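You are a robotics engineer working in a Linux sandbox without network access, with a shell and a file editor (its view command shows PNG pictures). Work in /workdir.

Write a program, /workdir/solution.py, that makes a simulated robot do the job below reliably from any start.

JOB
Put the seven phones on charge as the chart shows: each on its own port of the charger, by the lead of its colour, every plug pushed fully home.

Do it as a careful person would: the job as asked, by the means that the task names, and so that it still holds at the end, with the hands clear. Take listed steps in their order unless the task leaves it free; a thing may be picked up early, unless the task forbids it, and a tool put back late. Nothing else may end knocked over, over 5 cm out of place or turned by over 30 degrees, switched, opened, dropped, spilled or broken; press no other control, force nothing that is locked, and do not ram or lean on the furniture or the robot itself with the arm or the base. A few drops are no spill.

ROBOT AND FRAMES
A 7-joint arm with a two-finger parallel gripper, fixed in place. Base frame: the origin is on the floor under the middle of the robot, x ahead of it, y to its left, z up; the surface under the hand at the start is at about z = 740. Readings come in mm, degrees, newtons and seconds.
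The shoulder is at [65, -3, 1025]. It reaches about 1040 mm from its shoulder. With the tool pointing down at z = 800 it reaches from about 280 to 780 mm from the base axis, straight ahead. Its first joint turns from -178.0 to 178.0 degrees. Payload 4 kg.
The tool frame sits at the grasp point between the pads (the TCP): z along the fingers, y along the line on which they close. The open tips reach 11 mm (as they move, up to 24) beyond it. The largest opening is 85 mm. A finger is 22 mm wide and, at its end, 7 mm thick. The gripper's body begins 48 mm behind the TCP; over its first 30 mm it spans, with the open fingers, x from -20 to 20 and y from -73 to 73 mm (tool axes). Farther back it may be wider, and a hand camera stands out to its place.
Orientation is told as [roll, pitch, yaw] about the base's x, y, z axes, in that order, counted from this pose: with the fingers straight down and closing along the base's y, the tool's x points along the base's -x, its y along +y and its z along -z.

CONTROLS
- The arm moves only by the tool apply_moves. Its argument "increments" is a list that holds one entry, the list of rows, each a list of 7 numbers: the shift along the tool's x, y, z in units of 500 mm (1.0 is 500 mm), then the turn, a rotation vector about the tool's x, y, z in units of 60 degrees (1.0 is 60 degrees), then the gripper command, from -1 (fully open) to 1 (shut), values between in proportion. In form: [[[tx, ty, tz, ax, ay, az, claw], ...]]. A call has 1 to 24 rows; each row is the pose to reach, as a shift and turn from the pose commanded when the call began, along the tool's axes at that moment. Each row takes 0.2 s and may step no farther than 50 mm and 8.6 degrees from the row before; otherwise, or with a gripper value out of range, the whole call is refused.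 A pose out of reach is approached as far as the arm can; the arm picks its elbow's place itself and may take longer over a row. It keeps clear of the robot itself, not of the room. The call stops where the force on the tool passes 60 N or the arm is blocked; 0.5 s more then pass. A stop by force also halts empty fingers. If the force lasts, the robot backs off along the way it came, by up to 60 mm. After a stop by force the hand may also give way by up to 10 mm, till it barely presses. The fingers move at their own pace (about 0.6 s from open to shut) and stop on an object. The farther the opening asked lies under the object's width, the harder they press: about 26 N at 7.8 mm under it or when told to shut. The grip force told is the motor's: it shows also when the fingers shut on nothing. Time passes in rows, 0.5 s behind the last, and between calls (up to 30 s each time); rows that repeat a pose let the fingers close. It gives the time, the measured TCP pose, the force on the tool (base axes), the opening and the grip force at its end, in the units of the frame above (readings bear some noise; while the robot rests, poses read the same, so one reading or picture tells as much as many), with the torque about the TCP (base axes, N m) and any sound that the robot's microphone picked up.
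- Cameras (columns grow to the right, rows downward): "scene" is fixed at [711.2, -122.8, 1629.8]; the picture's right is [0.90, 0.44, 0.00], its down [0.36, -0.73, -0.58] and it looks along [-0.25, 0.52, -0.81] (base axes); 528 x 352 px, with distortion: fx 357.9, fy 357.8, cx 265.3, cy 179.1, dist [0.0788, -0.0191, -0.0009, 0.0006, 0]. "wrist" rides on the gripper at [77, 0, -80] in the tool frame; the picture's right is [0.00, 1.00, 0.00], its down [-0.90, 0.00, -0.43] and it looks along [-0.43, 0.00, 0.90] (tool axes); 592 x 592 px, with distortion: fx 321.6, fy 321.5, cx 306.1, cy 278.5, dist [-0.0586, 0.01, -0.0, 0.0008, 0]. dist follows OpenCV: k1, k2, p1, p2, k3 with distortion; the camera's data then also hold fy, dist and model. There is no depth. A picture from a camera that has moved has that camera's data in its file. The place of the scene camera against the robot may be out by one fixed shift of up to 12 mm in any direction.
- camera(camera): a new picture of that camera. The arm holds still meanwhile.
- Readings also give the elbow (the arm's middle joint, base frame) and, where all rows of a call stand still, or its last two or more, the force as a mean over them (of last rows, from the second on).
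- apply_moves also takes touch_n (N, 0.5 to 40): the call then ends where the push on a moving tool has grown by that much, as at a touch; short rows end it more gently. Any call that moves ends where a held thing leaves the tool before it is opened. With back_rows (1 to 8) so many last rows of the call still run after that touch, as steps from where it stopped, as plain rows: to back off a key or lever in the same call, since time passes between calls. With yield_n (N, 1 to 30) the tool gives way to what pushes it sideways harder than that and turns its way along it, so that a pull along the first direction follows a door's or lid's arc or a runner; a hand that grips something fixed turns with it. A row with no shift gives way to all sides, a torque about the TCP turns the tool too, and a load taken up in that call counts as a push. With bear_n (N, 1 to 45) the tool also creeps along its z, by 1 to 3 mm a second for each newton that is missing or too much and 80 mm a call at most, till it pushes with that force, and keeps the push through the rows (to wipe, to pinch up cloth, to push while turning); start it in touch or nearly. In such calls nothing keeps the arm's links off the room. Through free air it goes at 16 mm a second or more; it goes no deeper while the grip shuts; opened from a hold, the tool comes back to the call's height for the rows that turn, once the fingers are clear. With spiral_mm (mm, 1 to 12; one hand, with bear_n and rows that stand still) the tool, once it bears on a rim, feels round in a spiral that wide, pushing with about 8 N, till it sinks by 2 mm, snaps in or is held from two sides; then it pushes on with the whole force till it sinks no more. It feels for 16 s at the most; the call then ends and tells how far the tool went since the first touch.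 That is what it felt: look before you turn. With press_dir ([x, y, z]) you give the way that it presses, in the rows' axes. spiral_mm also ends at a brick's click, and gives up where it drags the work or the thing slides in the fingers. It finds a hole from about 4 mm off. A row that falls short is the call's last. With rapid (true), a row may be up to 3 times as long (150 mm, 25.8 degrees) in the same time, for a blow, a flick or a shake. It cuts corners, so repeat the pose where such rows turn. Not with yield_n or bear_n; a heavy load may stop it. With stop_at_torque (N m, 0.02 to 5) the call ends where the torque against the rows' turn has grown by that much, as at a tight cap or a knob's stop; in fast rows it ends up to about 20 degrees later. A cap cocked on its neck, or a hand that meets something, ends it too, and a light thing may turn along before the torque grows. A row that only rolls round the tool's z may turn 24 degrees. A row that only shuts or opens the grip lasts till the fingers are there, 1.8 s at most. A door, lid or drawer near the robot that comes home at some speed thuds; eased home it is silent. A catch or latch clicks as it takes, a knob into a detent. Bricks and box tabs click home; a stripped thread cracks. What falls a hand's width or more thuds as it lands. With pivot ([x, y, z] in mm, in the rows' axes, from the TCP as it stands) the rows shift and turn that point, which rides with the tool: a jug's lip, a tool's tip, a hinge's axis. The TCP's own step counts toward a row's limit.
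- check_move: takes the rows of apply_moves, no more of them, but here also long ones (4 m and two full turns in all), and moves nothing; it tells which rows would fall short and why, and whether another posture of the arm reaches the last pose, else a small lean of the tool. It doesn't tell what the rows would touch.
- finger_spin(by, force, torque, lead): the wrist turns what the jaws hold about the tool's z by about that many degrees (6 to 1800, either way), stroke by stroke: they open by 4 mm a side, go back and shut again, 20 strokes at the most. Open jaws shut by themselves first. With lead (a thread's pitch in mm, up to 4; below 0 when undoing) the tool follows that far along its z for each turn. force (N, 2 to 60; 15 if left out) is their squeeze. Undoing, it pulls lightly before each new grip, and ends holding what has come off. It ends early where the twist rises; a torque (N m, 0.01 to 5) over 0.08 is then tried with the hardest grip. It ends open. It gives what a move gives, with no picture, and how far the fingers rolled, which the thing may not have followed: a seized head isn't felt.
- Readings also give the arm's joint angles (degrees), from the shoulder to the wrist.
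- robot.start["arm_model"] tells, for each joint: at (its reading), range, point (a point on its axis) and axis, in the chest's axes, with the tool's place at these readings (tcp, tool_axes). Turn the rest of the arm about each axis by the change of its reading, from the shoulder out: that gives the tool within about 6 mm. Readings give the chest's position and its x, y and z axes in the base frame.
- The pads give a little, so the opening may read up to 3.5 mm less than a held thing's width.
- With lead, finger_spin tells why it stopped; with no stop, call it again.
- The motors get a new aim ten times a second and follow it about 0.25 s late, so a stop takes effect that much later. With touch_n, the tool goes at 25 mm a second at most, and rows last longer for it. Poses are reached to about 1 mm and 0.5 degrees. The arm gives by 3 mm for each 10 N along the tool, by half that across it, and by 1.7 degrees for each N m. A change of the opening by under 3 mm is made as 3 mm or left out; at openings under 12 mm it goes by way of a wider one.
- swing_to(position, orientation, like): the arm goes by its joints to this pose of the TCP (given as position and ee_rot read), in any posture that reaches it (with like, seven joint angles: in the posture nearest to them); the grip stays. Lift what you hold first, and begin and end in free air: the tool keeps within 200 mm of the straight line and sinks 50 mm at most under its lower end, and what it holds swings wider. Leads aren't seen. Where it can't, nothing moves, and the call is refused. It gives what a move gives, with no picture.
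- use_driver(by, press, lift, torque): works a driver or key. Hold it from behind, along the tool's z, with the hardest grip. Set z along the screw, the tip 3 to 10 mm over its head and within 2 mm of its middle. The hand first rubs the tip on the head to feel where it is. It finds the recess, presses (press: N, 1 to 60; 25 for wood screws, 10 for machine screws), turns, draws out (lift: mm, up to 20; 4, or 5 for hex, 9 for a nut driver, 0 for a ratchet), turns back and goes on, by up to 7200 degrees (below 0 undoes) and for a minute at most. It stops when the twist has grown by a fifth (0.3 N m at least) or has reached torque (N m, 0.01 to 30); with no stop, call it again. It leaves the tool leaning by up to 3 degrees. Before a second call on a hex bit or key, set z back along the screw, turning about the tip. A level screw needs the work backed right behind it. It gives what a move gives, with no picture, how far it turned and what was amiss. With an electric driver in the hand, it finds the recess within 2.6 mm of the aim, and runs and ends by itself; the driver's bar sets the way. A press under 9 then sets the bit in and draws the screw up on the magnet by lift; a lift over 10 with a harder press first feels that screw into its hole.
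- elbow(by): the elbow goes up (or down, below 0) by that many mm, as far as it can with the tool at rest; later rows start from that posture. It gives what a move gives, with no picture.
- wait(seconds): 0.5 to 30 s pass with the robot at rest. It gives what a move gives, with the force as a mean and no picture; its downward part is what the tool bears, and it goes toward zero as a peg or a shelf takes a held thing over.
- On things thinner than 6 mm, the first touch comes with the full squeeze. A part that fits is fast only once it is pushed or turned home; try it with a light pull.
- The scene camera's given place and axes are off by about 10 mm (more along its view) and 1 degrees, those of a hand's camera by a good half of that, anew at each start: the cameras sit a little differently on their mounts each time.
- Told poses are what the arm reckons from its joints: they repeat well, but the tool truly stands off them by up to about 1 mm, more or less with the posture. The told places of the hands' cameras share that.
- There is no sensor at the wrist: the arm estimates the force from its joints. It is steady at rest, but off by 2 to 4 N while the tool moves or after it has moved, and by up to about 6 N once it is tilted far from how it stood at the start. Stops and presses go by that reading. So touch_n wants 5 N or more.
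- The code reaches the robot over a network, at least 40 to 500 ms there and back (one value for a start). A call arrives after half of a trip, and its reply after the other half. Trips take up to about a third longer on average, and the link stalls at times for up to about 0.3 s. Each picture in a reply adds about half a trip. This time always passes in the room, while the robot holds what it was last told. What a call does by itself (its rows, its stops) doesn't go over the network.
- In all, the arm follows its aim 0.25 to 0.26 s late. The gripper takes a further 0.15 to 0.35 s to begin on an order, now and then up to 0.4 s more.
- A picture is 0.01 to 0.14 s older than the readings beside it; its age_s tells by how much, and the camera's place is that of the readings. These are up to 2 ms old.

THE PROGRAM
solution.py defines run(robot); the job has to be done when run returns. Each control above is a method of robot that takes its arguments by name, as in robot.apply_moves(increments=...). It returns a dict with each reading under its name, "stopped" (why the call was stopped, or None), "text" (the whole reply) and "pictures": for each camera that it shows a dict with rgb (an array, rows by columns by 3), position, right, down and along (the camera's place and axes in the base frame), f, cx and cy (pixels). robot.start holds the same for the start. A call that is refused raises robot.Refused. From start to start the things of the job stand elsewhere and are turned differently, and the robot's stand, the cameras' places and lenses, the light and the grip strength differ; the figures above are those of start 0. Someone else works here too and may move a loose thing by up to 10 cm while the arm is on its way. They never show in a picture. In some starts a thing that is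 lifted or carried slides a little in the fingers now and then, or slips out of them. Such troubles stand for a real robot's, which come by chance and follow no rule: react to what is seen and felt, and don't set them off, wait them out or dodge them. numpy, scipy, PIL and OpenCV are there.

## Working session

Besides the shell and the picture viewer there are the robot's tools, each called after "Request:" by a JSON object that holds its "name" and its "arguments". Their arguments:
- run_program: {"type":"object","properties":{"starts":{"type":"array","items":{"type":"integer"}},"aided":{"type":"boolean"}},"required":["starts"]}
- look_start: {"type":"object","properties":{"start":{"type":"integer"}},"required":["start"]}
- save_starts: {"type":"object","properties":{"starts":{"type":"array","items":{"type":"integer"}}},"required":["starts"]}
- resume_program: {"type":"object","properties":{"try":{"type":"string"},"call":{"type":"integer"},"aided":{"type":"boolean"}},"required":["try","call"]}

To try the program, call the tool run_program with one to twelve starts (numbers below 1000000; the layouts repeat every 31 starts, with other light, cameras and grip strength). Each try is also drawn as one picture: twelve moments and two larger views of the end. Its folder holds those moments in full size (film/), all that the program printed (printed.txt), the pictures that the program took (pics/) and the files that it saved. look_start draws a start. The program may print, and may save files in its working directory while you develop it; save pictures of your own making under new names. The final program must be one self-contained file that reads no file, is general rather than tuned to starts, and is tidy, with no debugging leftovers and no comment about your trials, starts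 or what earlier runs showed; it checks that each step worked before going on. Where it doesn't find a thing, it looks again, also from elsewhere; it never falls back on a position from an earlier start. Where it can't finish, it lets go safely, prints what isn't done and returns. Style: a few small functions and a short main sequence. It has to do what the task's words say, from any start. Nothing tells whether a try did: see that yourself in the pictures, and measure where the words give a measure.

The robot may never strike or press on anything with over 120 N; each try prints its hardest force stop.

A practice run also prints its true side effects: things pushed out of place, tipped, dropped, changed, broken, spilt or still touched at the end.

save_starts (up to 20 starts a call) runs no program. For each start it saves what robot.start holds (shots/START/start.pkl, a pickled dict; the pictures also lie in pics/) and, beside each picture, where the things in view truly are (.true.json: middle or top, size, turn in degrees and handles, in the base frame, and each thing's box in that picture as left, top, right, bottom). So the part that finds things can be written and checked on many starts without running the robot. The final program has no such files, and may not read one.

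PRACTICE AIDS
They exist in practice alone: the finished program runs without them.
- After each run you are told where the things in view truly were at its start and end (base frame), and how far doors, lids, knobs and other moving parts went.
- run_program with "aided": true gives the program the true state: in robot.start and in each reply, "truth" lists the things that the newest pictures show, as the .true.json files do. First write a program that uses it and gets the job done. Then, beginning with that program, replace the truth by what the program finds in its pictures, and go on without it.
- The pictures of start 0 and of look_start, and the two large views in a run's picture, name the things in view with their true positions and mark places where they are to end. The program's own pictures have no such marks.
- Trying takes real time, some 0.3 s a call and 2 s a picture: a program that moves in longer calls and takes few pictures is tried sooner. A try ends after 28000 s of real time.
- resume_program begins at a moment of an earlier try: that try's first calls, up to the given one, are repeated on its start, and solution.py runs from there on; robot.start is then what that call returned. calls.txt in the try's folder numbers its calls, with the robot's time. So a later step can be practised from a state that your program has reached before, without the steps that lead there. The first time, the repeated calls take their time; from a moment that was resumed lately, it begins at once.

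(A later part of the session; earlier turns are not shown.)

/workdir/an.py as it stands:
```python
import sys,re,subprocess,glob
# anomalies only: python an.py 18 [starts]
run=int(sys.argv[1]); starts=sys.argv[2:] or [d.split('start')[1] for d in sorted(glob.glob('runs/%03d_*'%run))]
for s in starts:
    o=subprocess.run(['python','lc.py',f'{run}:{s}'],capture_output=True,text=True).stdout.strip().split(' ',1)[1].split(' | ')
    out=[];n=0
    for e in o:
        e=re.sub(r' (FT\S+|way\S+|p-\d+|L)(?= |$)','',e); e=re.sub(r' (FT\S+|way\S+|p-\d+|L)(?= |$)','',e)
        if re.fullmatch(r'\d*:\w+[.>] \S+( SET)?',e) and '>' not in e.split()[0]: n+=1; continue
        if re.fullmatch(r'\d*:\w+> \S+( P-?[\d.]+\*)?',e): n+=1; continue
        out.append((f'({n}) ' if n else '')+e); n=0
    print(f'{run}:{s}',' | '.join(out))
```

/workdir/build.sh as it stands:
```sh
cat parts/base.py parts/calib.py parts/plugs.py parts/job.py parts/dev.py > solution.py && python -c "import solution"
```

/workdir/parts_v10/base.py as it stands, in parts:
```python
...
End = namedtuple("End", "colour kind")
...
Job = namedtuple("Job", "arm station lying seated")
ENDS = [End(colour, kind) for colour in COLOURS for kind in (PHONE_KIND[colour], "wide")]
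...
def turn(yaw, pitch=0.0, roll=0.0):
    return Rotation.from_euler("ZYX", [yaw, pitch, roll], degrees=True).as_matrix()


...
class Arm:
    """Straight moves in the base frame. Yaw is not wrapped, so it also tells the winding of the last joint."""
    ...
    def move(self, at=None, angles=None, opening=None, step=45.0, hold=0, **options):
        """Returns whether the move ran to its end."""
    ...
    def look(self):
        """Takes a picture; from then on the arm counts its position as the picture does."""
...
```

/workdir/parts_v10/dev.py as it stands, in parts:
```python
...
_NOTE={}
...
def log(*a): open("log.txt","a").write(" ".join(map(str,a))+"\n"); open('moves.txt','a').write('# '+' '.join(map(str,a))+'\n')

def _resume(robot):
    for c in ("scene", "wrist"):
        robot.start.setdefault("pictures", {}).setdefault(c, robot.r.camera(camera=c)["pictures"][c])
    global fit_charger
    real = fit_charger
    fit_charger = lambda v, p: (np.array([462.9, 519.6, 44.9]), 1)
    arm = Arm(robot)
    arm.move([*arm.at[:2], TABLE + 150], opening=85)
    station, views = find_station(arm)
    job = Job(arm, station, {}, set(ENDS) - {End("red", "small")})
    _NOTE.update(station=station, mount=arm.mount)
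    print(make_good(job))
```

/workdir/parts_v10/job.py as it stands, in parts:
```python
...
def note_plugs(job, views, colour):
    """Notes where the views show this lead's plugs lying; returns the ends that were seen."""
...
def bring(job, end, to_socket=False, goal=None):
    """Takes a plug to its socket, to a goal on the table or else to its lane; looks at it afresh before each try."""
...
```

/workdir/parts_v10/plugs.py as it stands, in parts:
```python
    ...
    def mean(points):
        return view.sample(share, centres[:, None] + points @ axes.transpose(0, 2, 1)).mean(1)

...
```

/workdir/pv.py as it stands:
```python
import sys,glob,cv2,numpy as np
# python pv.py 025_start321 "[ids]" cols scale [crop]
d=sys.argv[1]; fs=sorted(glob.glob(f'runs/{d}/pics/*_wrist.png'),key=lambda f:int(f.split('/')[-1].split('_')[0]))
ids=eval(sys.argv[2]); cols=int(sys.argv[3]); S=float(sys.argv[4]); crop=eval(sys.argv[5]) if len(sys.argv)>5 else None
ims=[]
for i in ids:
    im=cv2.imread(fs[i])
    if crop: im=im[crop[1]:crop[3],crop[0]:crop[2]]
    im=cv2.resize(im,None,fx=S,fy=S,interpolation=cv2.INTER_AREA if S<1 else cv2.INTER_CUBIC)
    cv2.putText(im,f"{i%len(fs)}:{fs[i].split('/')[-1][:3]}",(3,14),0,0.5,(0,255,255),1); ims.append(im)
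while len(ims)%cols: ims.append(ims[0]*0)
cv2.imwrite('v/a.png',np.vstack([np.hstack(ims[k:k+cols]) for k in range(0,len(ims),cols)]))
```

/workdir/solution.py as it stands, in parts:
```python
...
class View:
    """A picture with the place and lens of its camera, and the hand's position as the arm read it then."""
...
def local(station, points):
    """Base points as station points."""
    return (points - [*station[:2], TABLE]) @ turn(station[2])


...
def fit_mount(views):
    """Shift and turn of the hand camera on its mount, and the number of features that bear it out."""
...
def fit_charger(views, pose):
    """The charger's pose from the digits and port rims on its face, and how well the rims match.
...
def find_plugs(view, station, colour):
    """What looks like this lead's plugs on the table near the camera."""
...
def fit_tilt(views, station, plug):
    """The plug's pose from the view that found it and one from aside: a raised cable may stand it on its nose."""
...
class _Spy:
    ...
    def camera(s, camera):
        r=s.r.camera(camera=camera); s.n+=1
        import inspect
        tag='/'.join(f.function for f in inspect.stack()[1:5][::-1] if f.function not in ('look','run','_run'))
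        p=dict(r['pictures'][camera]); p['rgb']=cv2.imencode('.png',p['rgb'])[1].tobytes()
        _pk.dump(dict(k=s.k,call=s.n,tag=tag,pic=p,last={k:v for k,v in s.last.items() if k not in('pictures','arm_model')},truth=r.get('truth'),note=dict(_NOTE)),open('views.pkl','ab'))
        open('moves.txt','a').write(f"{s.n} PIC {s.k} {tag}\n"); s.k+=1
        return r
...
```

View /workdir/v/a.png

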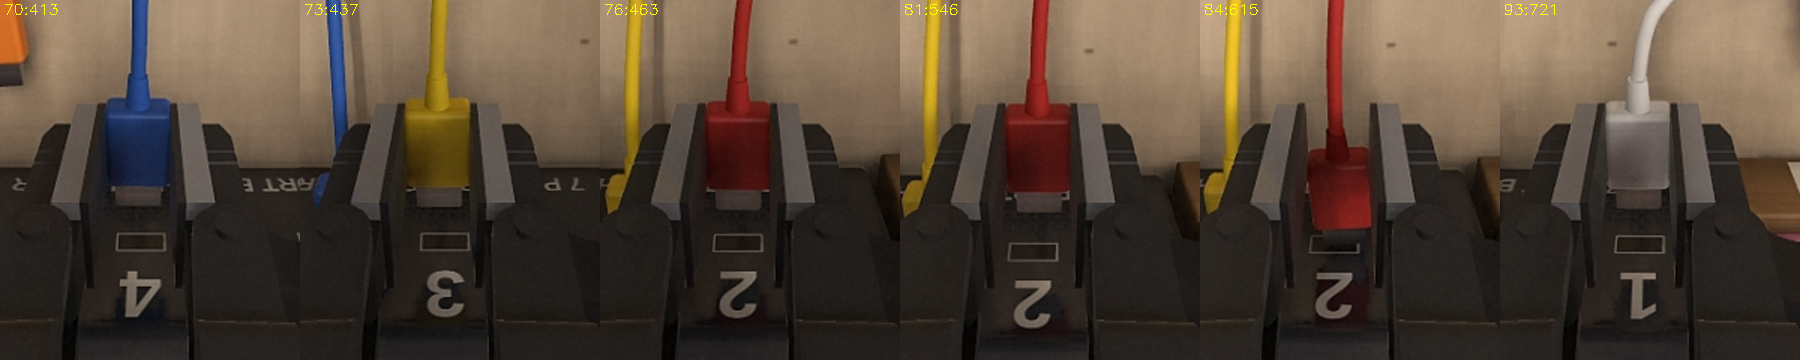

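Request:
{"name": "run_program", "arguments": {"starts": [437]}}

```text
start 437: the program ran to its end; ended at 989 s after 642 calls; force stops 0; side effects: none; picture: runs/036_start437/film.png
truly, at the start (base frame, mm): white phone lead middle [76.0, 572.0, 742.0]; wide white plug middle [177.0, 608.0, 744.0], turned -59.0 degrees; red phone lead middle [225.0, 444.0, 742.0]; wide red plug middle [274.0, 540.0, 744.0], turned -15.0 degrees; small red plug middle [231.0, 551.0, 744.0], turned -15.0 degrees; yellow phone lead middle [299.0, 375.0, 742.0]; wide yellow plug middle [346.0, 472.0, 744.0], turned -14.0 degrees; round yellow plug middle [304.0, 486.0, 744.0], turned -14.0 degrees; blue phone lead middle [365.0, 294.0, 742.0]; wide blue plug middle [425.0, 383.0, 744.0], turned -23.0 degrees; small blue plug middle [385.0, 400.0, 744.0], turned -23.0 degrees; orange phone lead middle [331.0, 251.0, 744.0]; wide orange plug middle [424.0, 304.0, 745.0], turned -77.0 degrees; small orange plug middle [442.0, 253.0, 745.0], turned -78.0 degrees; green phone lead middle [512.0, 154.0, 742.0]; wide green plug middle [554.0, 245.0, 744.0], turned -22.0 degrees
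truly, at the end (base frame, mm): white phone lead middle [277.0, 526.0, 766.0]; wide white plug middle [434.0, 463.0, 777.0], turned -45.0 degrees; small white plug middle [215.0, 682.0, 777.0], turned -44.0 degrees; red phone lead middle [302.0, 475.0, 760.0]; wide red plug middle [452.0, 444.0, 777.0], turned -45.0 degrees; small red plug middle [272.0, 625.0, 777.0], turned -45.0 degrees; yellow phone lead middle [333.0, 429.0, 758.0]; wide yellow plug middle [472.0, 425.0, 777.0], turned -45.0 degrees; round yellow plug middle [333.0, 569.0, 777.0], turned -45.0 degrees; blue phone lead middle [371.0, 383.0, 758.0]; wide blue plug middle [491.0, 406.0, 777.0], turned -45.0 degrees; small blue plug middle [388.0, 509.0, 777.0], turned -45.0 degrees; orange phone lead middle [475.0, 277.0, 758.0]; wide orange plug middle [510.0, 387.0, 777.0], turned -45.0 degrees; small orange plug middle [593.0, 304.0, 777.0], turned -45.0 degrees; green phone lead middle [514.0, 244.0, 759.0]
```

```bash
cd /workdir; python an.py 36; grep "^station" runs/036_start437/log.txt; grep -E "^bring .* True|lined|felt|pushed" runs/036_start437/log.txt | sed -n 9,28p; awk 'NR>=410 && NR<=468 {printf "%s:%.1f%s ", $1, $2-p, ($4=="camera"?"C":""); } {p=$2}' runs/035_start437/calls.txt; echo; awk 'NR>=386 && NR<=402 {printf "%s:%.1f%s ", $1, $2-p, ($4=="camera"?"C":""); } {p=$2}' runs/035_start437/calls.txt; ls runs/035_start437/pics | sed -n 300,330p | tr '\n' ' '
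```

```text
36:437 (15) 37:whiS. -77,407,-3 SET [gr/or 371 1.0] | (14) 642 CHECK blw0.49/-1.25
station [496.2 412.1  45. ] 0.6682284486081107 [-6.83  3.17  1.73 -0.08 -0.02 -0.03] 262 [0. 0. 0.]
bring blue wide True [-314.    0.    0.]
 lined [-11.68  -0.34  -0.43]
 felt True [ 3.2  -0.41 -1.13] [-3.54  0.28 -0.1 ]
 pushed [ 2.32 -1.05 -1.13] [-25.24   0.78   7.2 ] 16.5 snap 
bring yellow wide True [-315.    0.    0.]
 lined [-11.84   0.49   0.78]
 felt True [ 3.54  0.21 -0.52] [-4.45 -1.2   0.6 ]
 pushed [ 3.01 -0.36 -0.72] [-26.23  -0.49   6.3 ] 16.5 snap 
bring red wide True [-314.    0.    0.]
 lined [-11.58   0.35   1.06]
 felt True [ 3.66  0.35 -0.74] [-4.03 -0.21 -1.2 ]
 pushed [ 3.13 -0.08 -1.14] [-25.31  -1.41   6.1 ] 16.5 snap 
bring white wide True [46.  0.  0.]
 lined [-11.71   0.22  -0.22]
 felt True [ 2.74  0.43 -0.92] [-5.23 -0.71  2.8 ]
 pushed [ 2.15  0.5  -0.92] [-25.03  -1.27   8.4 ] 16.5 snap 
bring orange wide True [47.  0.  0.]
 lined [-11.79  -0.35   0.9 ]
 felt True [ 2.59 -0.49 -0.3 ] [-2.97 -0.42  1.2 ]
 pushed [ 2.7   0.42 -0.6 ] [-24.47   0.14   9.1 ] 16.5 snap 
410:0.8 411:0.8 412:1.8 413:1.4 414:2.8 415:1.7 416:0.1C 417:1.6 418:0.9 419:0.8 420:3.4 421:2.8 422:1.2 423:2.0 424:1.0 425:3.4 426:2.9 427:1.0 428:2.0 429:1.0 430:0.8 431:0.8 432:3.4 433:2.9 434:0.8 435:1.8 436:1.0 437:3.5 438:3.1 439:0.8 440:2.0 441:1.0 442:3.4 443:3.2 444:0.8 445:2.0 446:1.0 447:0.8 448:0.8 449:3.5 450:2.8 451:1.0 452:2.0 453:1.0 454:0.8 455:0.8 456:3.5 457:2.9 458:1.0 459:2.0 460:1.4 461:1.2 462:2.8 463:3.0 464:1.6 465:1.8 466:1.5 467:0.1C 468:1.6 
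386:0.8 387:2.0 388:1.4 389:2.2 390:1.6 391:0.2C 392:1.6 393:0.8 394:0.9 395:3.4 396:2.8 397:1.2 398:1.8 399:1.4 400:2.1 401:0.1C 402:1.5 359_wrist.png 374_wrist.json 374_wrist.png 376_wrist.json 376_wrist.png 388_wrist.json 388_wrist.png 399_wrist.json 399_wrist.png 401_wrist.json 401_wrist.png 413_wrist.json 413_wrist.png 424_wrist.json 424_wrist.png 426_wrist.json 426_wrist.png 437_wrist.json 437_wrist.png 448_wrist.json 448_wrist.png 450_wrist.json 450_wrist.png 463_wrist.json 463_wrist.png 517_wrist.json 517_wrist.png 519_wrist.json 519_wrist.png 532_wrist.json 532_wrist.png 
```

```bash
cd /workdir && python pv.py 035_start437 "[6,10,12,13,14,50,74,77,79,82]" 5 1.6 "(200,170,420,340)"
```

```text
(no output)
```

View /workdir/v/a.png

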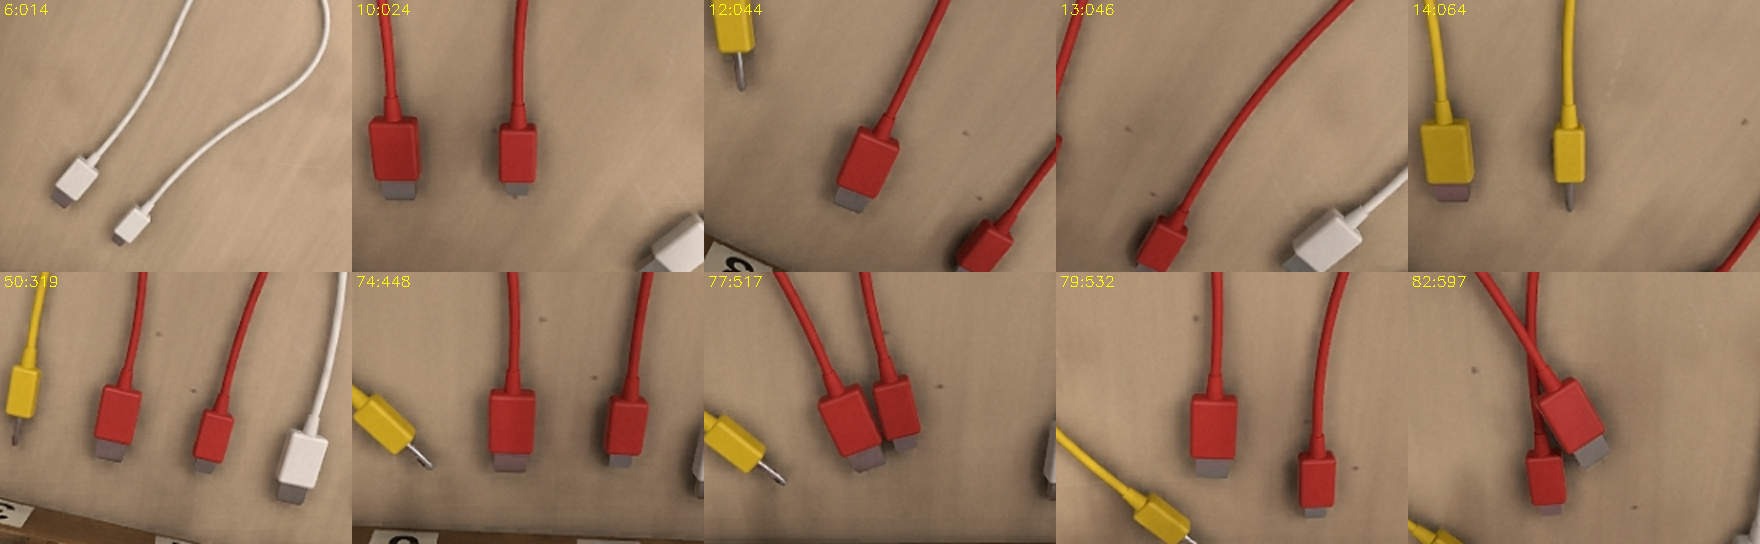

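```bash
cd /workdir && grep -n -A14 "# bring red wide True" runs/036_start437/moves.txt | head -1; awk '/# bring red wide True/{f=1} f&&/lined|felt|pushed/{print prev; print; if(/pushed/) exit} {prev=$0}' runs/036_start437/moves.txt | cut -c1-330
cat parts/base.py > solution.py; cat >> solution.py <<'EOF'

def run(robot):
    print(robot.start.get("text"))
    print({k: v for k, v in robot.start.items() if k not in ("pictures", "arm_model", "text")})
    arm = Arm(robot)
    way = turn(45)[:, 0]
    robot.camera(camera="wrist")
    for n in (10, 15):
        arm.move(arm.at + 12 * way, step=1, touch_n=n)
        print(arm.reply["text"])
    robot.camera(camera="wrist")
EOF
python -c "import solution"
```

```text
585:# bring red wide True [-314.    0.    0.]
411 t632.0 n1 [440.1, 432.5, 802.4] [-0.3, 0.0, 45.2] F[-0.5, -1.3, -0.2] T[-0.01, -0.25, 0.07] w16.5 g24.6 J[74.6, 58.9, 53.5, 77.5, -48.0, 67.2, -151.3] [] {}
#  lined [-11.58   0.35   1.06]
412 t635.2 n13 [443.8, 436.2, 801.6] [-0.2, 0.4, 45.2] F[-2.7, -3.0, -1.2] T[-0.13, -0.04, 0.09] w16.5 g25.0 J[73.9, 59.7, 53.3, 75.6, -47.8, 68.3, -152.0] [] {'touch_n': 8}
#  felt True [ 3.66  0.35 -0.74] [-4.03 -0.21 -1.2 ]
413 t638.0 n11 [450.8, 442.6, 801.2] [0.2, 1.9, 45.0] F[-16.9, -18.9, 6.1] T[-0.31, 0.41, 0.17] w16.5 g24.4 J[71.9, 61.3, 52.8, 70.7, -47.3, 71.9, -154.1] ['heard: snap'] {'touch_n': 25}
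#  pushed [ 3.13 -0.08 -1.14] [-25.31  -1.41   6.1 ] 16.5 snap 
```

Request:
{"name": "resume_program", "arguments": {"try": "035_start437", "call": 421}}

```text
start 437: the program ran to its end; ended at 652 s after 4 calls; force stops 0; side effects: none; picture: runs/037_start437/film.png
truly, at the start (base frame, mm): white phone lead middle [76.0, 572.0, 742.0]; wide white plug middle [177.0, 608.0, 744.0], turned -59.0 degrees; red phone lead middle [225.0, 444.0, 742.0]; wide red plug middle [274.0, 540.0, 744.0], turned -15.0 degrees; small red plug middle [231.0, 551.0, 744.0], turned -15.0 degrees; yellow phone lead middle [299.0, 375.0, 742.0]; wide yellow plug middle [346.0, 472.0, 744.0], turned -14.0 degrees; round yellow plug middle [304.0, 486.0, 744.0], turned -14.0 degrees; blue phone lead middle [365.0, 294.0, 742.0]; wide blue plug middle [425.0, 383.0, 744.0], turned -23.0 degrees; small blue plug middle [385.0, 400.0, 744.0], turned -23.0 degrees; orange phone lead middle [331.0, 251.0, 744.0]; wide orange plug middle [424.0, 304.0, 745.0], turned -77.0 degrees; small orange plug middle [442.0, 253.0, 745.0], turned -78.0 degrees; green phone lead middle [512.0, 154.0, 742.0]; wide green plug middle [554.0, 245.0, 744.0], turned -22.0 degrees
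truly, at the end (base frame, mm): white phone lead middle [136.0, 590.0, 751.0]; wide white plug middle [220.0, 625.0, 744.0], turned -45.0 degrees; small white plug middle [214.0, 683.0, 777.0], turned -45.0 degrees; red phone lead middle [289.0, 437.0, 743.0]; wide red plug middle [427.0, 440.0, 745.0], turned -72.0 degrees; small red plug middle [253.0, 581.0, 744.0], turned 11.0 degrees; yellow phone lead middle [343.0, 393.0, 750.0]; wide yellow plug middle [472.0, 424.0, 776.0], turned -44.0 degrees; round yellow plug middle [305.0, 536.0, 744.0], turned 1.0 degrees; blue phone lead middle [376.0, 352.0, 750.0]; wide blue plug middle [491.0, 406.0, 777.0], turned -45.0 degrees; small blue plug middle [360.0, 475.0, 744.0], turned -13.0 degrees; orange phone lead middle [449.0, 237.0, 743.0]; wide orange plug middle [491.0, 343.0, 744.0], turned -42.0 degrees; small orange plug middle [560.0, 273.0, 744.0], turned -55.0 degrees; green phone lead middle [519.0, 170.0, 742.0]
t: 647.0
position: [450.5, 443.2, 798.2]
ee_rot: [-0.2, 2.0, 44.2]
wrist_force: [-16.2, -18.4, 4.2]
wrist_torque: [-0.46, 0.19, -0.15]
gripper_width: 16.5
grip_force: 24.4
joint angles: [70.6, 60.2, 48.4, 70.6, -43.4, 69.6, -157.1]
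elbow: [188.9, 343.9, 1230.1]
joints allow a turn about the tool's z of: [20.0, -360.0]
chest position: [-0.6, -0.5, 1024.8]
chest axes: [[1.0, 0.0, 0.0004], [0.0, 1.0, 0.0004], [-0.0004, -0.0004, 1.0]]
{'stopped': None, 't': 647.0, 'position': [450.5, 443.2, 798.2], 'ee_rot': [-0.2, 2.0, 44.2], 'wrist_force': [-16.2, -18.4, 4.2], 'wrist_torque': [-0.46, 0.19, -0.15], 'gripper_width': 16.5, 'grip_force': 24.4, 'joint angles': [70.6, 60.2, 48.4, 70.6, -43.4, 69.6, -157.1], 'elbow': [188.9, 343.9, 1230.1], "joints allow a turn about the tool's z of": [20.0, -360.0], 'chest position': [-0.6, -0.5, 1024.8], 'chest axes': [[1.0, 0.0, 0.0004], [0.0, 1.0, 0.0004], [-0.0004, -0.0004, 1.0]]}
t: 648.7
position: [452.4, 442.3, 798.0]
ee_rot: [0.0, 1.8, 44.0]
wrist_force: [0.8, -2.2, 0.9]
wrist_torque: [0.2, 0.08, 0.1]
gripper_width: 78.1
grip_force: 0.0
joint angles: [70.3, 59.9, 48.2, 70.8, -43.5, 69.3, -157.0]
elbow: [191.1, 342.0, 1231.1]
joints allow a turn about the tool's z of: [20.0, -360.0]
chest position: [0.0, -0.1, 1024.8]
chest axes: [[1.0, 0.0, -0.0001], [0.0, 1.0, 0.0], [0.0001, 0.0, 1.0]]
stopped in row 1: the force on the tool changed by as much as was asked; the commanded pose now lies on the row's line, as far along as the tool got
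t: 651.3
position: [451.6, 443.7, 798.4]
ee_rot: [-0.2, 1.7, 44.5]
wrist_force: [0.3, -3.5, 1.1]
wrist_torque: [0.17, 0.07, 0.2]
gripper_width: 85.1
grip_force: 0.0
joint angles: [70.4, 59.9, 48.1, 70.7, -43.2, 69.2, -156.8]
elbow: [190.0, 342.9, 1230.9]
joints allow a turn about the tool's z of: [20.0, -360.0]
chest position: [-0.2, -0.1, 1024.8]
chest axes: [[1.0, 0.0, 0.0], [0.0, 1.0, 0.0], [0.0, 0.0, 1.0]]
stopped in row 10: the force on the tool changed by as much as was asked; the commanded pose now lies on the row's line, as far along as the tool got
```

```bash
cd /workdir && cp final_v10.py solution.py; ls runs/037_start437/pics runs/037_start437; python - <<'EOF'
import cv2,glob,numpy as np
fs=sorted(glob.glob('runs/037_start437/pics/*_wrist.png'))
print(fs[-4:])
a=[cv2.imread(f) for f in fs[-3:]]
a=[cv2.resize(x[200:480,186:426],None,fx=2.5,fy=2.5,interpolation=cv2.INTER_CUBIC) for x in a]
cv2.imwrite('v/a.png',(255*(np.hstack(a)/255.)**0.65).astype(np.uint8))
EOF
```

```text
runs/037_start437:
calls.txt
film
film.png
pics
printed.txt
solution.py

runs/037_start437/pics:
471_wrist.json
471_wrist.png
474_wrist.json
474_wrist.png
['runs/037_start437/pics/471_wrist.png', 'runs/037_start437/pics/474_wrist.png']
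```

View /workdir/v/a.png

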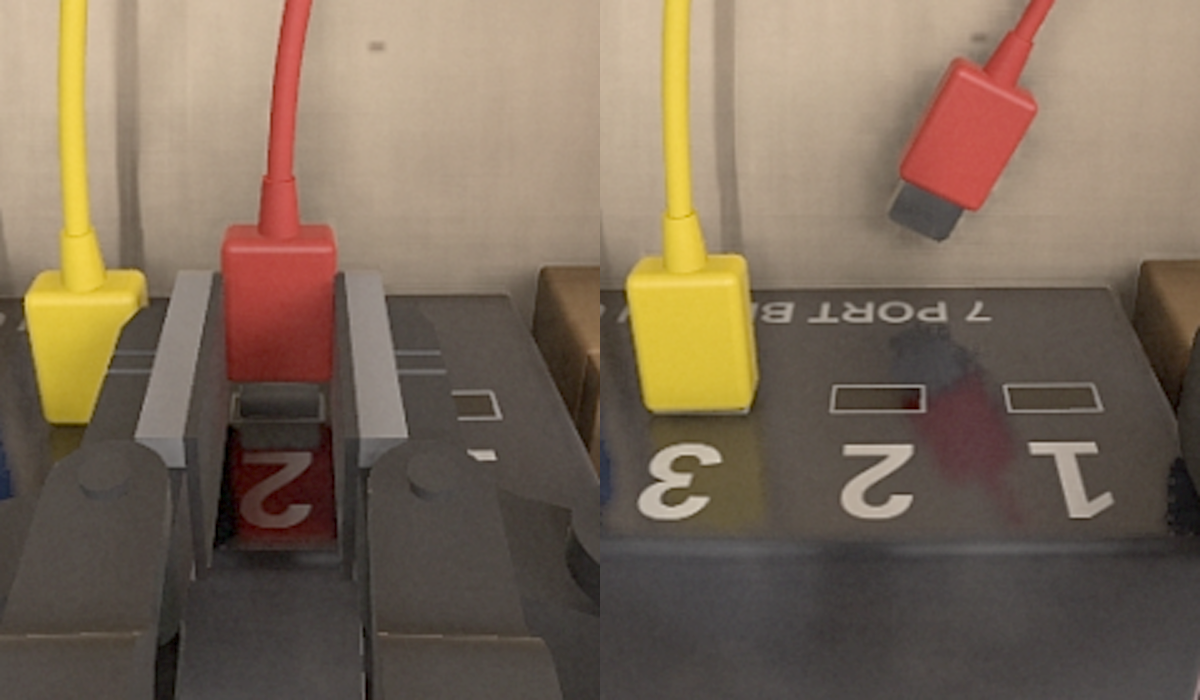

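```bash
cd /workdir && cat > ins.py <<'EOF'
import re,glob,numpy as np,sys,pickle
np.set_printoptions(precision=2,suppress=True,linewidth=200)
def vec(s): return np.array(list(map(float,s.replace(',',' ').split())))
R=[]
for d in sorted(sum([glob.glob(f'runs/{p}_*') for p in sys.argv[1:]],[])):
    try: L=open(d+'/moves.txt').read().split('\n')
    except: continue
    yaw=float(re.search(r'station \[\s*\S+\s+\S+\s+(\S+?)\s*\]',open(d+'/log.txt').read()).group(1)); c,s=np.cos(np.radians(yaw)),np.sin(np.radians(yaw)); A=np.array([[c,-s,0],[s,c,0],[0,0,1]])
    name=None; aim=0; mv=[]
    for l in L:
        if l.startswith('# bring'): name=l.split()[2:4]; aim=0
        m=re.match(r'\d+ t\S+ n(\d+) \[(.*?)\] \[(.*?)\] F\[(.*?)\].*J\[(.*?)\] (.*)',l)
        if m:
            if 'touch_n' in l and int(m.group(1))<13 and not (mv and False): start=len(mv)
            mv.append((vec(m.group(2))@A,vec(m.group(4))@A,vec(m.group(3)),vec(m.group(5)),int(m.group(1)),'touch_n' in l)); continue
        if l.startswith('#  lined'):
            aim+=1; lined=vec(re.search(r'\[(.*?)\]',l).group(1))-[0,0,0.5]
            k=len(mv)-1
            while not mv[k][5]: k-=1
            seq=[x[0]-mv[-1][0]+lined for x in mv[k:]]
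            corr=-0.6*sum(seq[:-1],np.zeros(3))
            R.append(dict(run=d[5:8]+':'+d.split('start')[1],name=name,aim=aim,first=seq[0],corr=corr,n=len(seq)-1,lined=lined,p0=mv[-1][0],f0=mv[-1][1],J=mv[-1][3],push=None))
        if l.startswith('#  felt'):
            v=re.findall(r'\[(.*?)\]',l); R[-1].update(ent='True' in l,felt=vec(v[0]),ff=vec(v[1]),err=mv[-1][0]-R[-1]['p0']+R[-1]['lined'])
        if l.startswith('#  pushed') and R and R[-1]['name']==name and R[-1]['push'] is None:
            v=re.findall(r'\[(.*?)\]',l); R[-1].update(push=vec(v[0]),snap='snap' in l)
pickle.dump(R,open('ins.pkl','wb'))
F=[r for r in R if r['aim']==1]; print(len(R),len(F))
for kind in ('wide','small','round'):
    G=[r for r in F if r['name'][1]==kind]; ok=np.array([r['push'] is not None and r['snap'] for r in G])
    print(kind,len(G),'ok',ok.sum(),'blocked',sum(not r['ent'] for r in G),'false entry',sum(r['ent'] and not r.get('snap') for r in G))
    for ax in (1,2):
        X=np.array([[1,r['first'][ax],r['corr'][ax]] for r in G]); e=np.array([r['err'][ax] for r in G])
        w=np.linalg.lstsq(X,e,rcond=None)[0]
        print('  ax',ax,'first',X[:,1].mean().round(2),X[:,1].std().round(2),'corr',X[:,2].mean().round(2),X[:,2].std().round(2),'err',e.mean().round(2),e.std().round(2),'fit',w,(X@w-e).std().round(2),'failed errs',np.sort(e[~ok]))
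EOF
python ins.py 021 022 023 024 033 034 036
```

```text
1205 966
wide 475 ok 451 blocked 23 false entry 1
  ax 1 first 0.06 0.5 corr -0.0 0.36 err 0.03 0.29 fit [0.02 0.21 0.42] 0.28 failed errs [-0.95 -0.87 -0.67 -0.45 -0.36 -0.26 -0.22 -0.22 -0.1  -0.08 -0.05 -0.04 -0.03  0.03  0.05  0.11  0.12  0.27  0.31  0.35  0.36  0.5   0.93  1.02]
  ax 2 first -0.52 0.59 corr 0.3 0.46 err -0.16 0.38 fit [-0.12  0.22  0.25] 0.37 failed errs [-0.9  -0.87 -0.76 -0.72 -0.53 -0.52 -0.5  -0.48 -0.47 -0.47 -0.39 -0.18 -0.12 -0.06  0.03  0.07  0.28  0.31  0.34  0.65  1.11  1.16  1.25  2.15]
small 353 ok 321 blocked 22 false entry 10
  ax 1 first 0.03 0.57 corr 0.0 0.41 err 0.04 0.4 fit [0.03 0.35 0.49] 0.38 failed errs [-1.37 -1.3  -0.89 -0.86 -0.77 -0.63 -0.4  -0.38 -0.34 -0.3  -0.17  0.02  0.09  0.1   0.14  0.19  0.2   0.27  0.27  0.29  0.34  0.39  0.46  0.5   0.57  0.67  0.67  0.74  0.81  1.    1.24  1.28]
  ax 2 first -0.3 0.72 corr 0.14 0.54 err -0.25 0.42 fit [-0.23  0.2   0.23] 0.42 failed errs [-1.35 -1.15 -0.88 -0.87 -0.86 -0.66 -0.57 -0.24 -0.23 -0.16 -0.14 -0.1  -0.06 -0.02  0.03  0.07  0.11  0.12  0.13  0.21  0.26  0.28  0.29  0.32  0.38  0.56  0.81  0.86  0.95  1.    1.01  1.26]
round 138 ok 132 blocked 4 false entry 2
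  ax 1 first -0.0 0.56 corr 0.02 0.44 err 0.01 0.33 fit [ 0.   -0.02  0.1 ] 0.32 failed errs [-0.95 -0.43  0.02  0.06  0.19  1.08]
  ax 2 first -0.43 0.73 corr 0.22 0.59 err -0.21 0.36 fit [-0.18  0.05 -0.05] 0.36 failed errs [-1.28 -0.9  -0.4   0.07  0.42  1.39]
```

```bash
cd /workdir && cat > cal437.py <<'EOF'
import glob,json,cv2,numpy as np
from solution import *
fs=sorted(glob.glob('runs/035_start437/pics/*_wrist.json'),key=lambda f:int(f.split('/')[-1].split('_')[0]))
def load(i,mount=np.zeros(6)):
    p=json.load(open(fs[i])); p['rgb']=cv2.imread(fs[i][:-4]+'png')[...,::-1].copy(); p['position']=np.array(p['position']); return View(p,mount)
if __name__=='__main__':
    V=[load(i) for i in range(1,10)]
    m,s=fit_mount(V); st,sc=fit_charger(V[1:5],np.array([497,413,45.])); print(list(m.round(3)),s,list(st.round(2)),sc)
    for i in (68,71,74,79,82):
        a,b=load(i,m),load(i+1,m); c={68:'blue',71:'yellow'}.get(i,'red')
        for p in find_plugs(a,st,c):
            q=fit_tilt([a,b],st,p); print(i,p.end.kind,local(st,p.at).round(1),round(p.yaw-st[2],1),round(p.score,2),'->',local(st,q.at).round(1),round(q.pitch,1))
    for i in (70,73,76,81,84,93): print(i,local(st,load(i,m).hand).round(2))
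EOF
python cal437.py
```

```text
[np.float64(-6.848), np.float64(3.158), np.float64(1.671), np.float64(-0.062), np.float64(-0.068), np.float64(-0.126)] 228 [np.float64(496.3), np.float64(412.2), np.float64(45.1)] 0.672855206390442
68 wide [-54.5  44.2   4.5] 0.9 1.22 -> [-54.5  44.2   4.5] 0.0
68 small [-54.3 142.    4.5] 16.9 1.12 -> [-54.3 142.    4.5] 0.0
68 small [-64.9 135.6   4.5] -139.1 0.65 -> [-64.9 135.6   4.5] 0.0
68 small [-69.1  47.2   4.5] -192.1 0.62 -> [-69.1  47.2   4.5] 0.0
71 wide [-54.2 184.5   4.5] 0.9 1.12 -> [-54.2 184.5   4.5] 0.0
71 round [-54.2 225.8   4.5] -0.1 1.22 -> [-54.2 225.8   4.5] 0.0
71 round [-73.9 181.4   4.5] -173.1 0.63 -> [-73.9 181.4   4.5] 0.0
71 round [-68.5 227.8   4.5] -193.1 0.64 -> [-68.5 227.8   4.5] 0.0
74 wide [-54.5 266.5   4.5] 1.9 1.25 -> [-54.5 266.5   4.5] 0.0
74 small [-55.  308.    4.5] -1.1 1.24 -> [-55.  308.    4.5] 0.0
74 small [-66.5 305.4   4.5] -158.1 0.63 -> [-66.5 305.4   4.5] 0.0
74 small [-67.9 269.3   4.5] -192.1 0.62 -> [-67.9 269.3   4.5] 0.0
79 wide [-90.3 241.    4.5] -2.1 1.26 -> [-90.3 241.    4.5] 0.0
79 small [-68.2 279.8   4.5] 2.9 1.26 -> [-68.2 279.8   4.5] 0.0
79 wide [-91.8 272.1   4.5] -173.1 0.61 -> [-91.8 272.1   4.5] 0.0
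79 small [-104.1  238.5    4.5] -170.1 0.62 -> [-104.1  238.5    4.5] 0.0
82 wide [-112.8  269.9    4.5] 27.9 0.97 -> [-112.8  269.9    4.5] 0.0
82 small [-87.3 260.4   4.5] 5.9 1.21 -> [-87.3 260.4   4.5] 0.0
82 small [-126.   257.5    4.5] -144.1 0.64 -> [-126.   257.5    4.5] 0.0
82 small [-150.7  253.8    4.5] -162.1 0.56 -> [-150.7  253.8    4.5] 0.0
70 [-38.66  -0.77  62.86]
73 [-38.76  24.69  62.9 ]
76 [-38.48  53.73  62.54]
81 [-41.77  55.42  61.75]
84 [-40.2   54.68  63.06]
93 [-39.03  80.63  62.66]
```

```bash
cd /workdir && python - <<'EOF'
s=open('parts/dev.py').read()
s=s[:s.index('def _resume')]+'''def _resume(robot):
    arm = Arm(robot)
    arm.mount = np.array([-6.848, 3.158, 1.671, -0.062, -0.068, -0.126])
    station = np.array([496.3, 412.2, 45.1])
    job = Job(arm, station, {}, {ENDS[0], ENDS[-2], End("blue", "wide"), End("yellow", "wide")})
    _NOTE.update(station=station, mount=arm.mount)
    log("station", station)
    view = arm.look()
    for colour in ("red", "yellow", "white"):
        note_plugs(job, [view], colour)
    bring(job, End("red", "wide"), True)
    print(job.seated)
'''
open('parts/dev.py','w').write(s)
EOF
sh build.sh
```

```text
(no output)
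```

Request:
{"name": "resume_program", "arguments": {"try": "035_start437", "call": 400}}

```text
start 437: the program ran to its end; ended at 652 s after 24 calls; force stops 0; side effects: none; picture: runs/038_start437/film.png
truly, at the start (base frame, mm): white phone lead middle [76.0, 572.0, 742.0]; wide white plug middle [177.0, 608.0, 744.0], turned -59.0 degrees; red phone lead middle [225.0, 444.0, 742.0]; wide red plug middle [274.0, 540.0, 744.0], turned -15.0 degrees; small red plug middle [231.0, 551.0, 744.0], turned -15.0 degrees; yellow phone lead middle [299.0, 375.0, 742.0]; wide yellow plug middle [346.0, 472.0, 744.0], turned -14.0 degrees; round yellow plug middle [304.0, 486.0, 744.0], turned -14.0 degrees; blue phone lead middle [365.0, 294.0, 742.0]; wide blue plug middle [425.0, 383.0, 744.0], turned -23.0 degrees; small blue plug middle [385.0, 400.0, 744.0], turned -23.0 degrees; orange phone lead middle [331.0, 251.0, 744.0]; wide orange plug middle [424.0, 304.0, 745.0], turned -77.0 degrees; small orange plug middle [442.0, 253.0, 745.0], turned -78.0 degrees; green phone lead middle [512.0, 154.0, 742.0]; wide green plug middle [554.0, 245.0, 744.0], turned -22.0 degrees
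truly, at the end (base frame, mm): white phone lead middle [136.0, 590.0, 751.0]; wide white plug middle [220.0, 625.0, 744.0], turned -45.0 degrees; small white plug middle [214.0, 683.0, 777.0], turned -45.0 degrees; red phone lead middle [312.0, 434.0, 751.0]; wide red plug middle [452.0, 444.0, 777.0], turned -45.0 degrees; small red plug middle [253.0, 581.0, 744.0], turned 12.0 degrees; yellow phone lead middle [342.0, 394.0, 751.0]; wide yellow plug middle [472.0, 425.0, 777.0], turned -45.0 degrees; round yellow plug middle [305.0, 536.0, 744.0], turned 0.0 degrees; blue phone lead middle [376.0, 352.0, 750.0]; wide blue plug middle [491.0, 406.0, 777.0], turned -45.0 degrees; small blue plug middle [361.0, 475.0, 744.0], turned -13.0 degrees; orange phone lead middle [449.0, 237.0, 743.0]; wide orange plug middle [491.0, 343.0, 744.0], turned -42.0 degrees; small orange plug middle [560.0, 273.0, 744.0], turned -55.0 degrees; green phone lead middle [519.0, 170.0, 742.0]
{End(colour='blue', kind='wide'), End(colour='white', kind='small'), End(colour='yellow', kind='wide'), End(colour='black', kind='small'), End(colour='red', kind='wide')}
```

```bash
cd /workdir; grep -v PIC runs/038_start437/moves.txt | cut -c1-215 | sed -e 's/ T\[[^]]*\]//' | tail -26
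```

```text
#  tilt [0.  0.  0.  1.5] -2 1.22
#  way [0. 0. 0.] 0.004 0.004
6 t624.3 n3 [267.6, 559.5, 838.0] [0.0, 0.2, 46.0] F[0.1, 0.0, 1.2] w0.0 g16.9 J[93.0, 57.6, 52.3, 69.9, -44.4, 72.8, -175.8] [] {}
7 t625.3 n2 [268.1, 559.2, 810.3] [0.0, 0.2, 45.9] F[0.4, -0.2, 0.2] w0.0 g16.6 J[92.7, 59.5, 51.0, 71.3, -45.7, 69.7, -174.8] [] {}
8 t627.3 n6 [267.9, 558.7, 775.2] [0.1, 0.2, 45.9] F[0.7, -0.2, 1.9] w0.0 g17.0 J[92.7, 62.5, 50.6, 72.7, -48.5, 66.7, -173.2] [] {'touch_n': 10}
9 t628.5 n1 [267.9, 558.7, 775.5] [0.0, 0.2, 45.9] F[0.7, -0.3, 1.9] w24.0 g0.0 J[92.8, 62.4, 50.6, 72.7, -48.4, 66.6, -173.2] ['mean force: [0.8, -0.22, 1.88]'] {}
10 t629.5 n2 [268.1, 559.2, 767.6] [0.1, 0.2, 45.9] F[0.2, -0.2, 1.6] w24.0 g0.2 J[92.6, 63.1, 50.2, 72.8, -48.8, 65.9, -173.0] [] {'touch_n': 8}
#  lower 0 [ 0.79 -0.88 -0.8 ]
11 t630.4 n1 [268.2, 559.3, 767.5] [0.0, 0.2, 45.9] F[0.3, -0.7, 1.4] w24.0 g0.1 J[92.6, 63.1, 50.2, 72.8, -48.8, 65.9, -173.0] ['mean force: [0.24, -0.65, 1.44]'] {'touch_n': 8}
12 t631.2 n1 [267.7, 560.5, 768.8] [0.0, 0.2, 45.9] F[0.6, -0.7, 0.9] w24.0 g0.1 J[92.6, 63.1, 50.3, 72.5, -48.7, 66.1, -173.2] [] {}
#  down [0.39 0.42 0.4 ] [0.6, -0.7, 0.9]
13 t633.0 n4 [267.7, 560.5, 768.7] [0.0, 0.2, 45.9] F[0.6, -0.7, 0.8] w16.5 g24.4 J[92.6, 63.1, 50.3, 72.5, -48.7, 66.1, -173.2] ['mean force: [0.6, -0.69, 0.8]'] {}
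#  shut [0.39 0.42 0.3 ] 16.5 24.4
14 t634.4 n4 [267.8, 559.8, 823.9] [0.1, 0.2, 45.9] F[0.8, -0.3, 1.0] w16.5 g25.0 J[93.0, 58.7, 52.0, 70.7, -45.4, 71.3, -175.2] [] {}
15 t637.2 n11 [432.2, 423.2, 823.1] [0.1, -0.2, 45.0] F[-0.3, 0.0, 0.3] w16.5 g24.6 J[74.6, 54.9, 51.7, 79.9, -44.7, 66.3, -152.1] [] {}
16 t638.8 n5 [432.7, 422.9, 802.2] [0.0, -0.2, 45.0] F[0.9, -1.7, 1.3] w16.5 g24.6 J[74.3, 56.6, 50.7, 80.7, -45.8, 64.2, -151.4] [] {'touch_n': 8}
18 t640.6 n5 [441.1, 431.5, 800.7] [0.0, -0.2, 45.0] F[0.2, -1.5, 0.6] w16.5 g25.1 J[73.3, 57.8, 50.4, 77.8, -45.9, 65.4, -152.4] [] {'touch_n': 8}
19 t641.5 n1 [440.2, 432.6, 801.6] [0.0, -0.2, 45.0] F[0.2, -0.9, 0.5] w16.5 g25.3 J[73.4, 57.8, 50.5, 77.7, -45.8, 65.5, -152.6] [] {}
#  lined [-12.12  -0.01   0.51]
20 t644.9 n14 [444.3, 436.6, 801.4] [0.0, 0.1, 45.0] F[-3.3, -3.6, 2.4] w16.5 g25.0 J[72.8, 58.5, 50.3, 75.9, -45.7, 66.5, -153.3] [] {'touch_n': 8}
#  felt True [ 3.61 -0.09 -0.69] [-4.88 -0.2   2.4 ]
21 t647.7 n11 [451.1, 442.8, 800.9] [0.1, 1.7, 44.8] F[-17.1, -18.9, 8.1] w16.5 g25.5 J[71.1, 60.3, 50.1, 71.0, -45.0, 70.2, -155.4] ['heard: snap'] {'touch_n': 25}
#  pushed [ 2.8  -0.53 -1.19] [-25.46  -1.23   8.1 ] 16.5 snap 
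22 t648.9 n3 [450.6, 442.3, 800.5] [0.0, 0.2, 45.0] F[-3.6, -5.6, 3.1] w16.5 g25.3 J[71.9, 59.4, 50.0, 73.4, -45.5, 67.6, -154.2] [] {}
23 t650.9 n3 [450.6, 442.3, 800.6] [0.0, 0.3, 45.0] F[0.5, -2.0, 1.6] w20.5 g0.1 J[71.9, 59.4, 50.0, 73.4, -45.4, 67.7, -154.3] ['mean force: [0.18, -2.07, 1.6]'] {}
24 t652.3 n4 [451.5, 443.7, 843.9] [0.1, 0.1, 45.0] F[-0.8, -1.5, -0.5] w20.5 g0.0 J[72.0, 56.2, 51.3, 71.1, -43.0, 72.1, -156.0] [] {}
```

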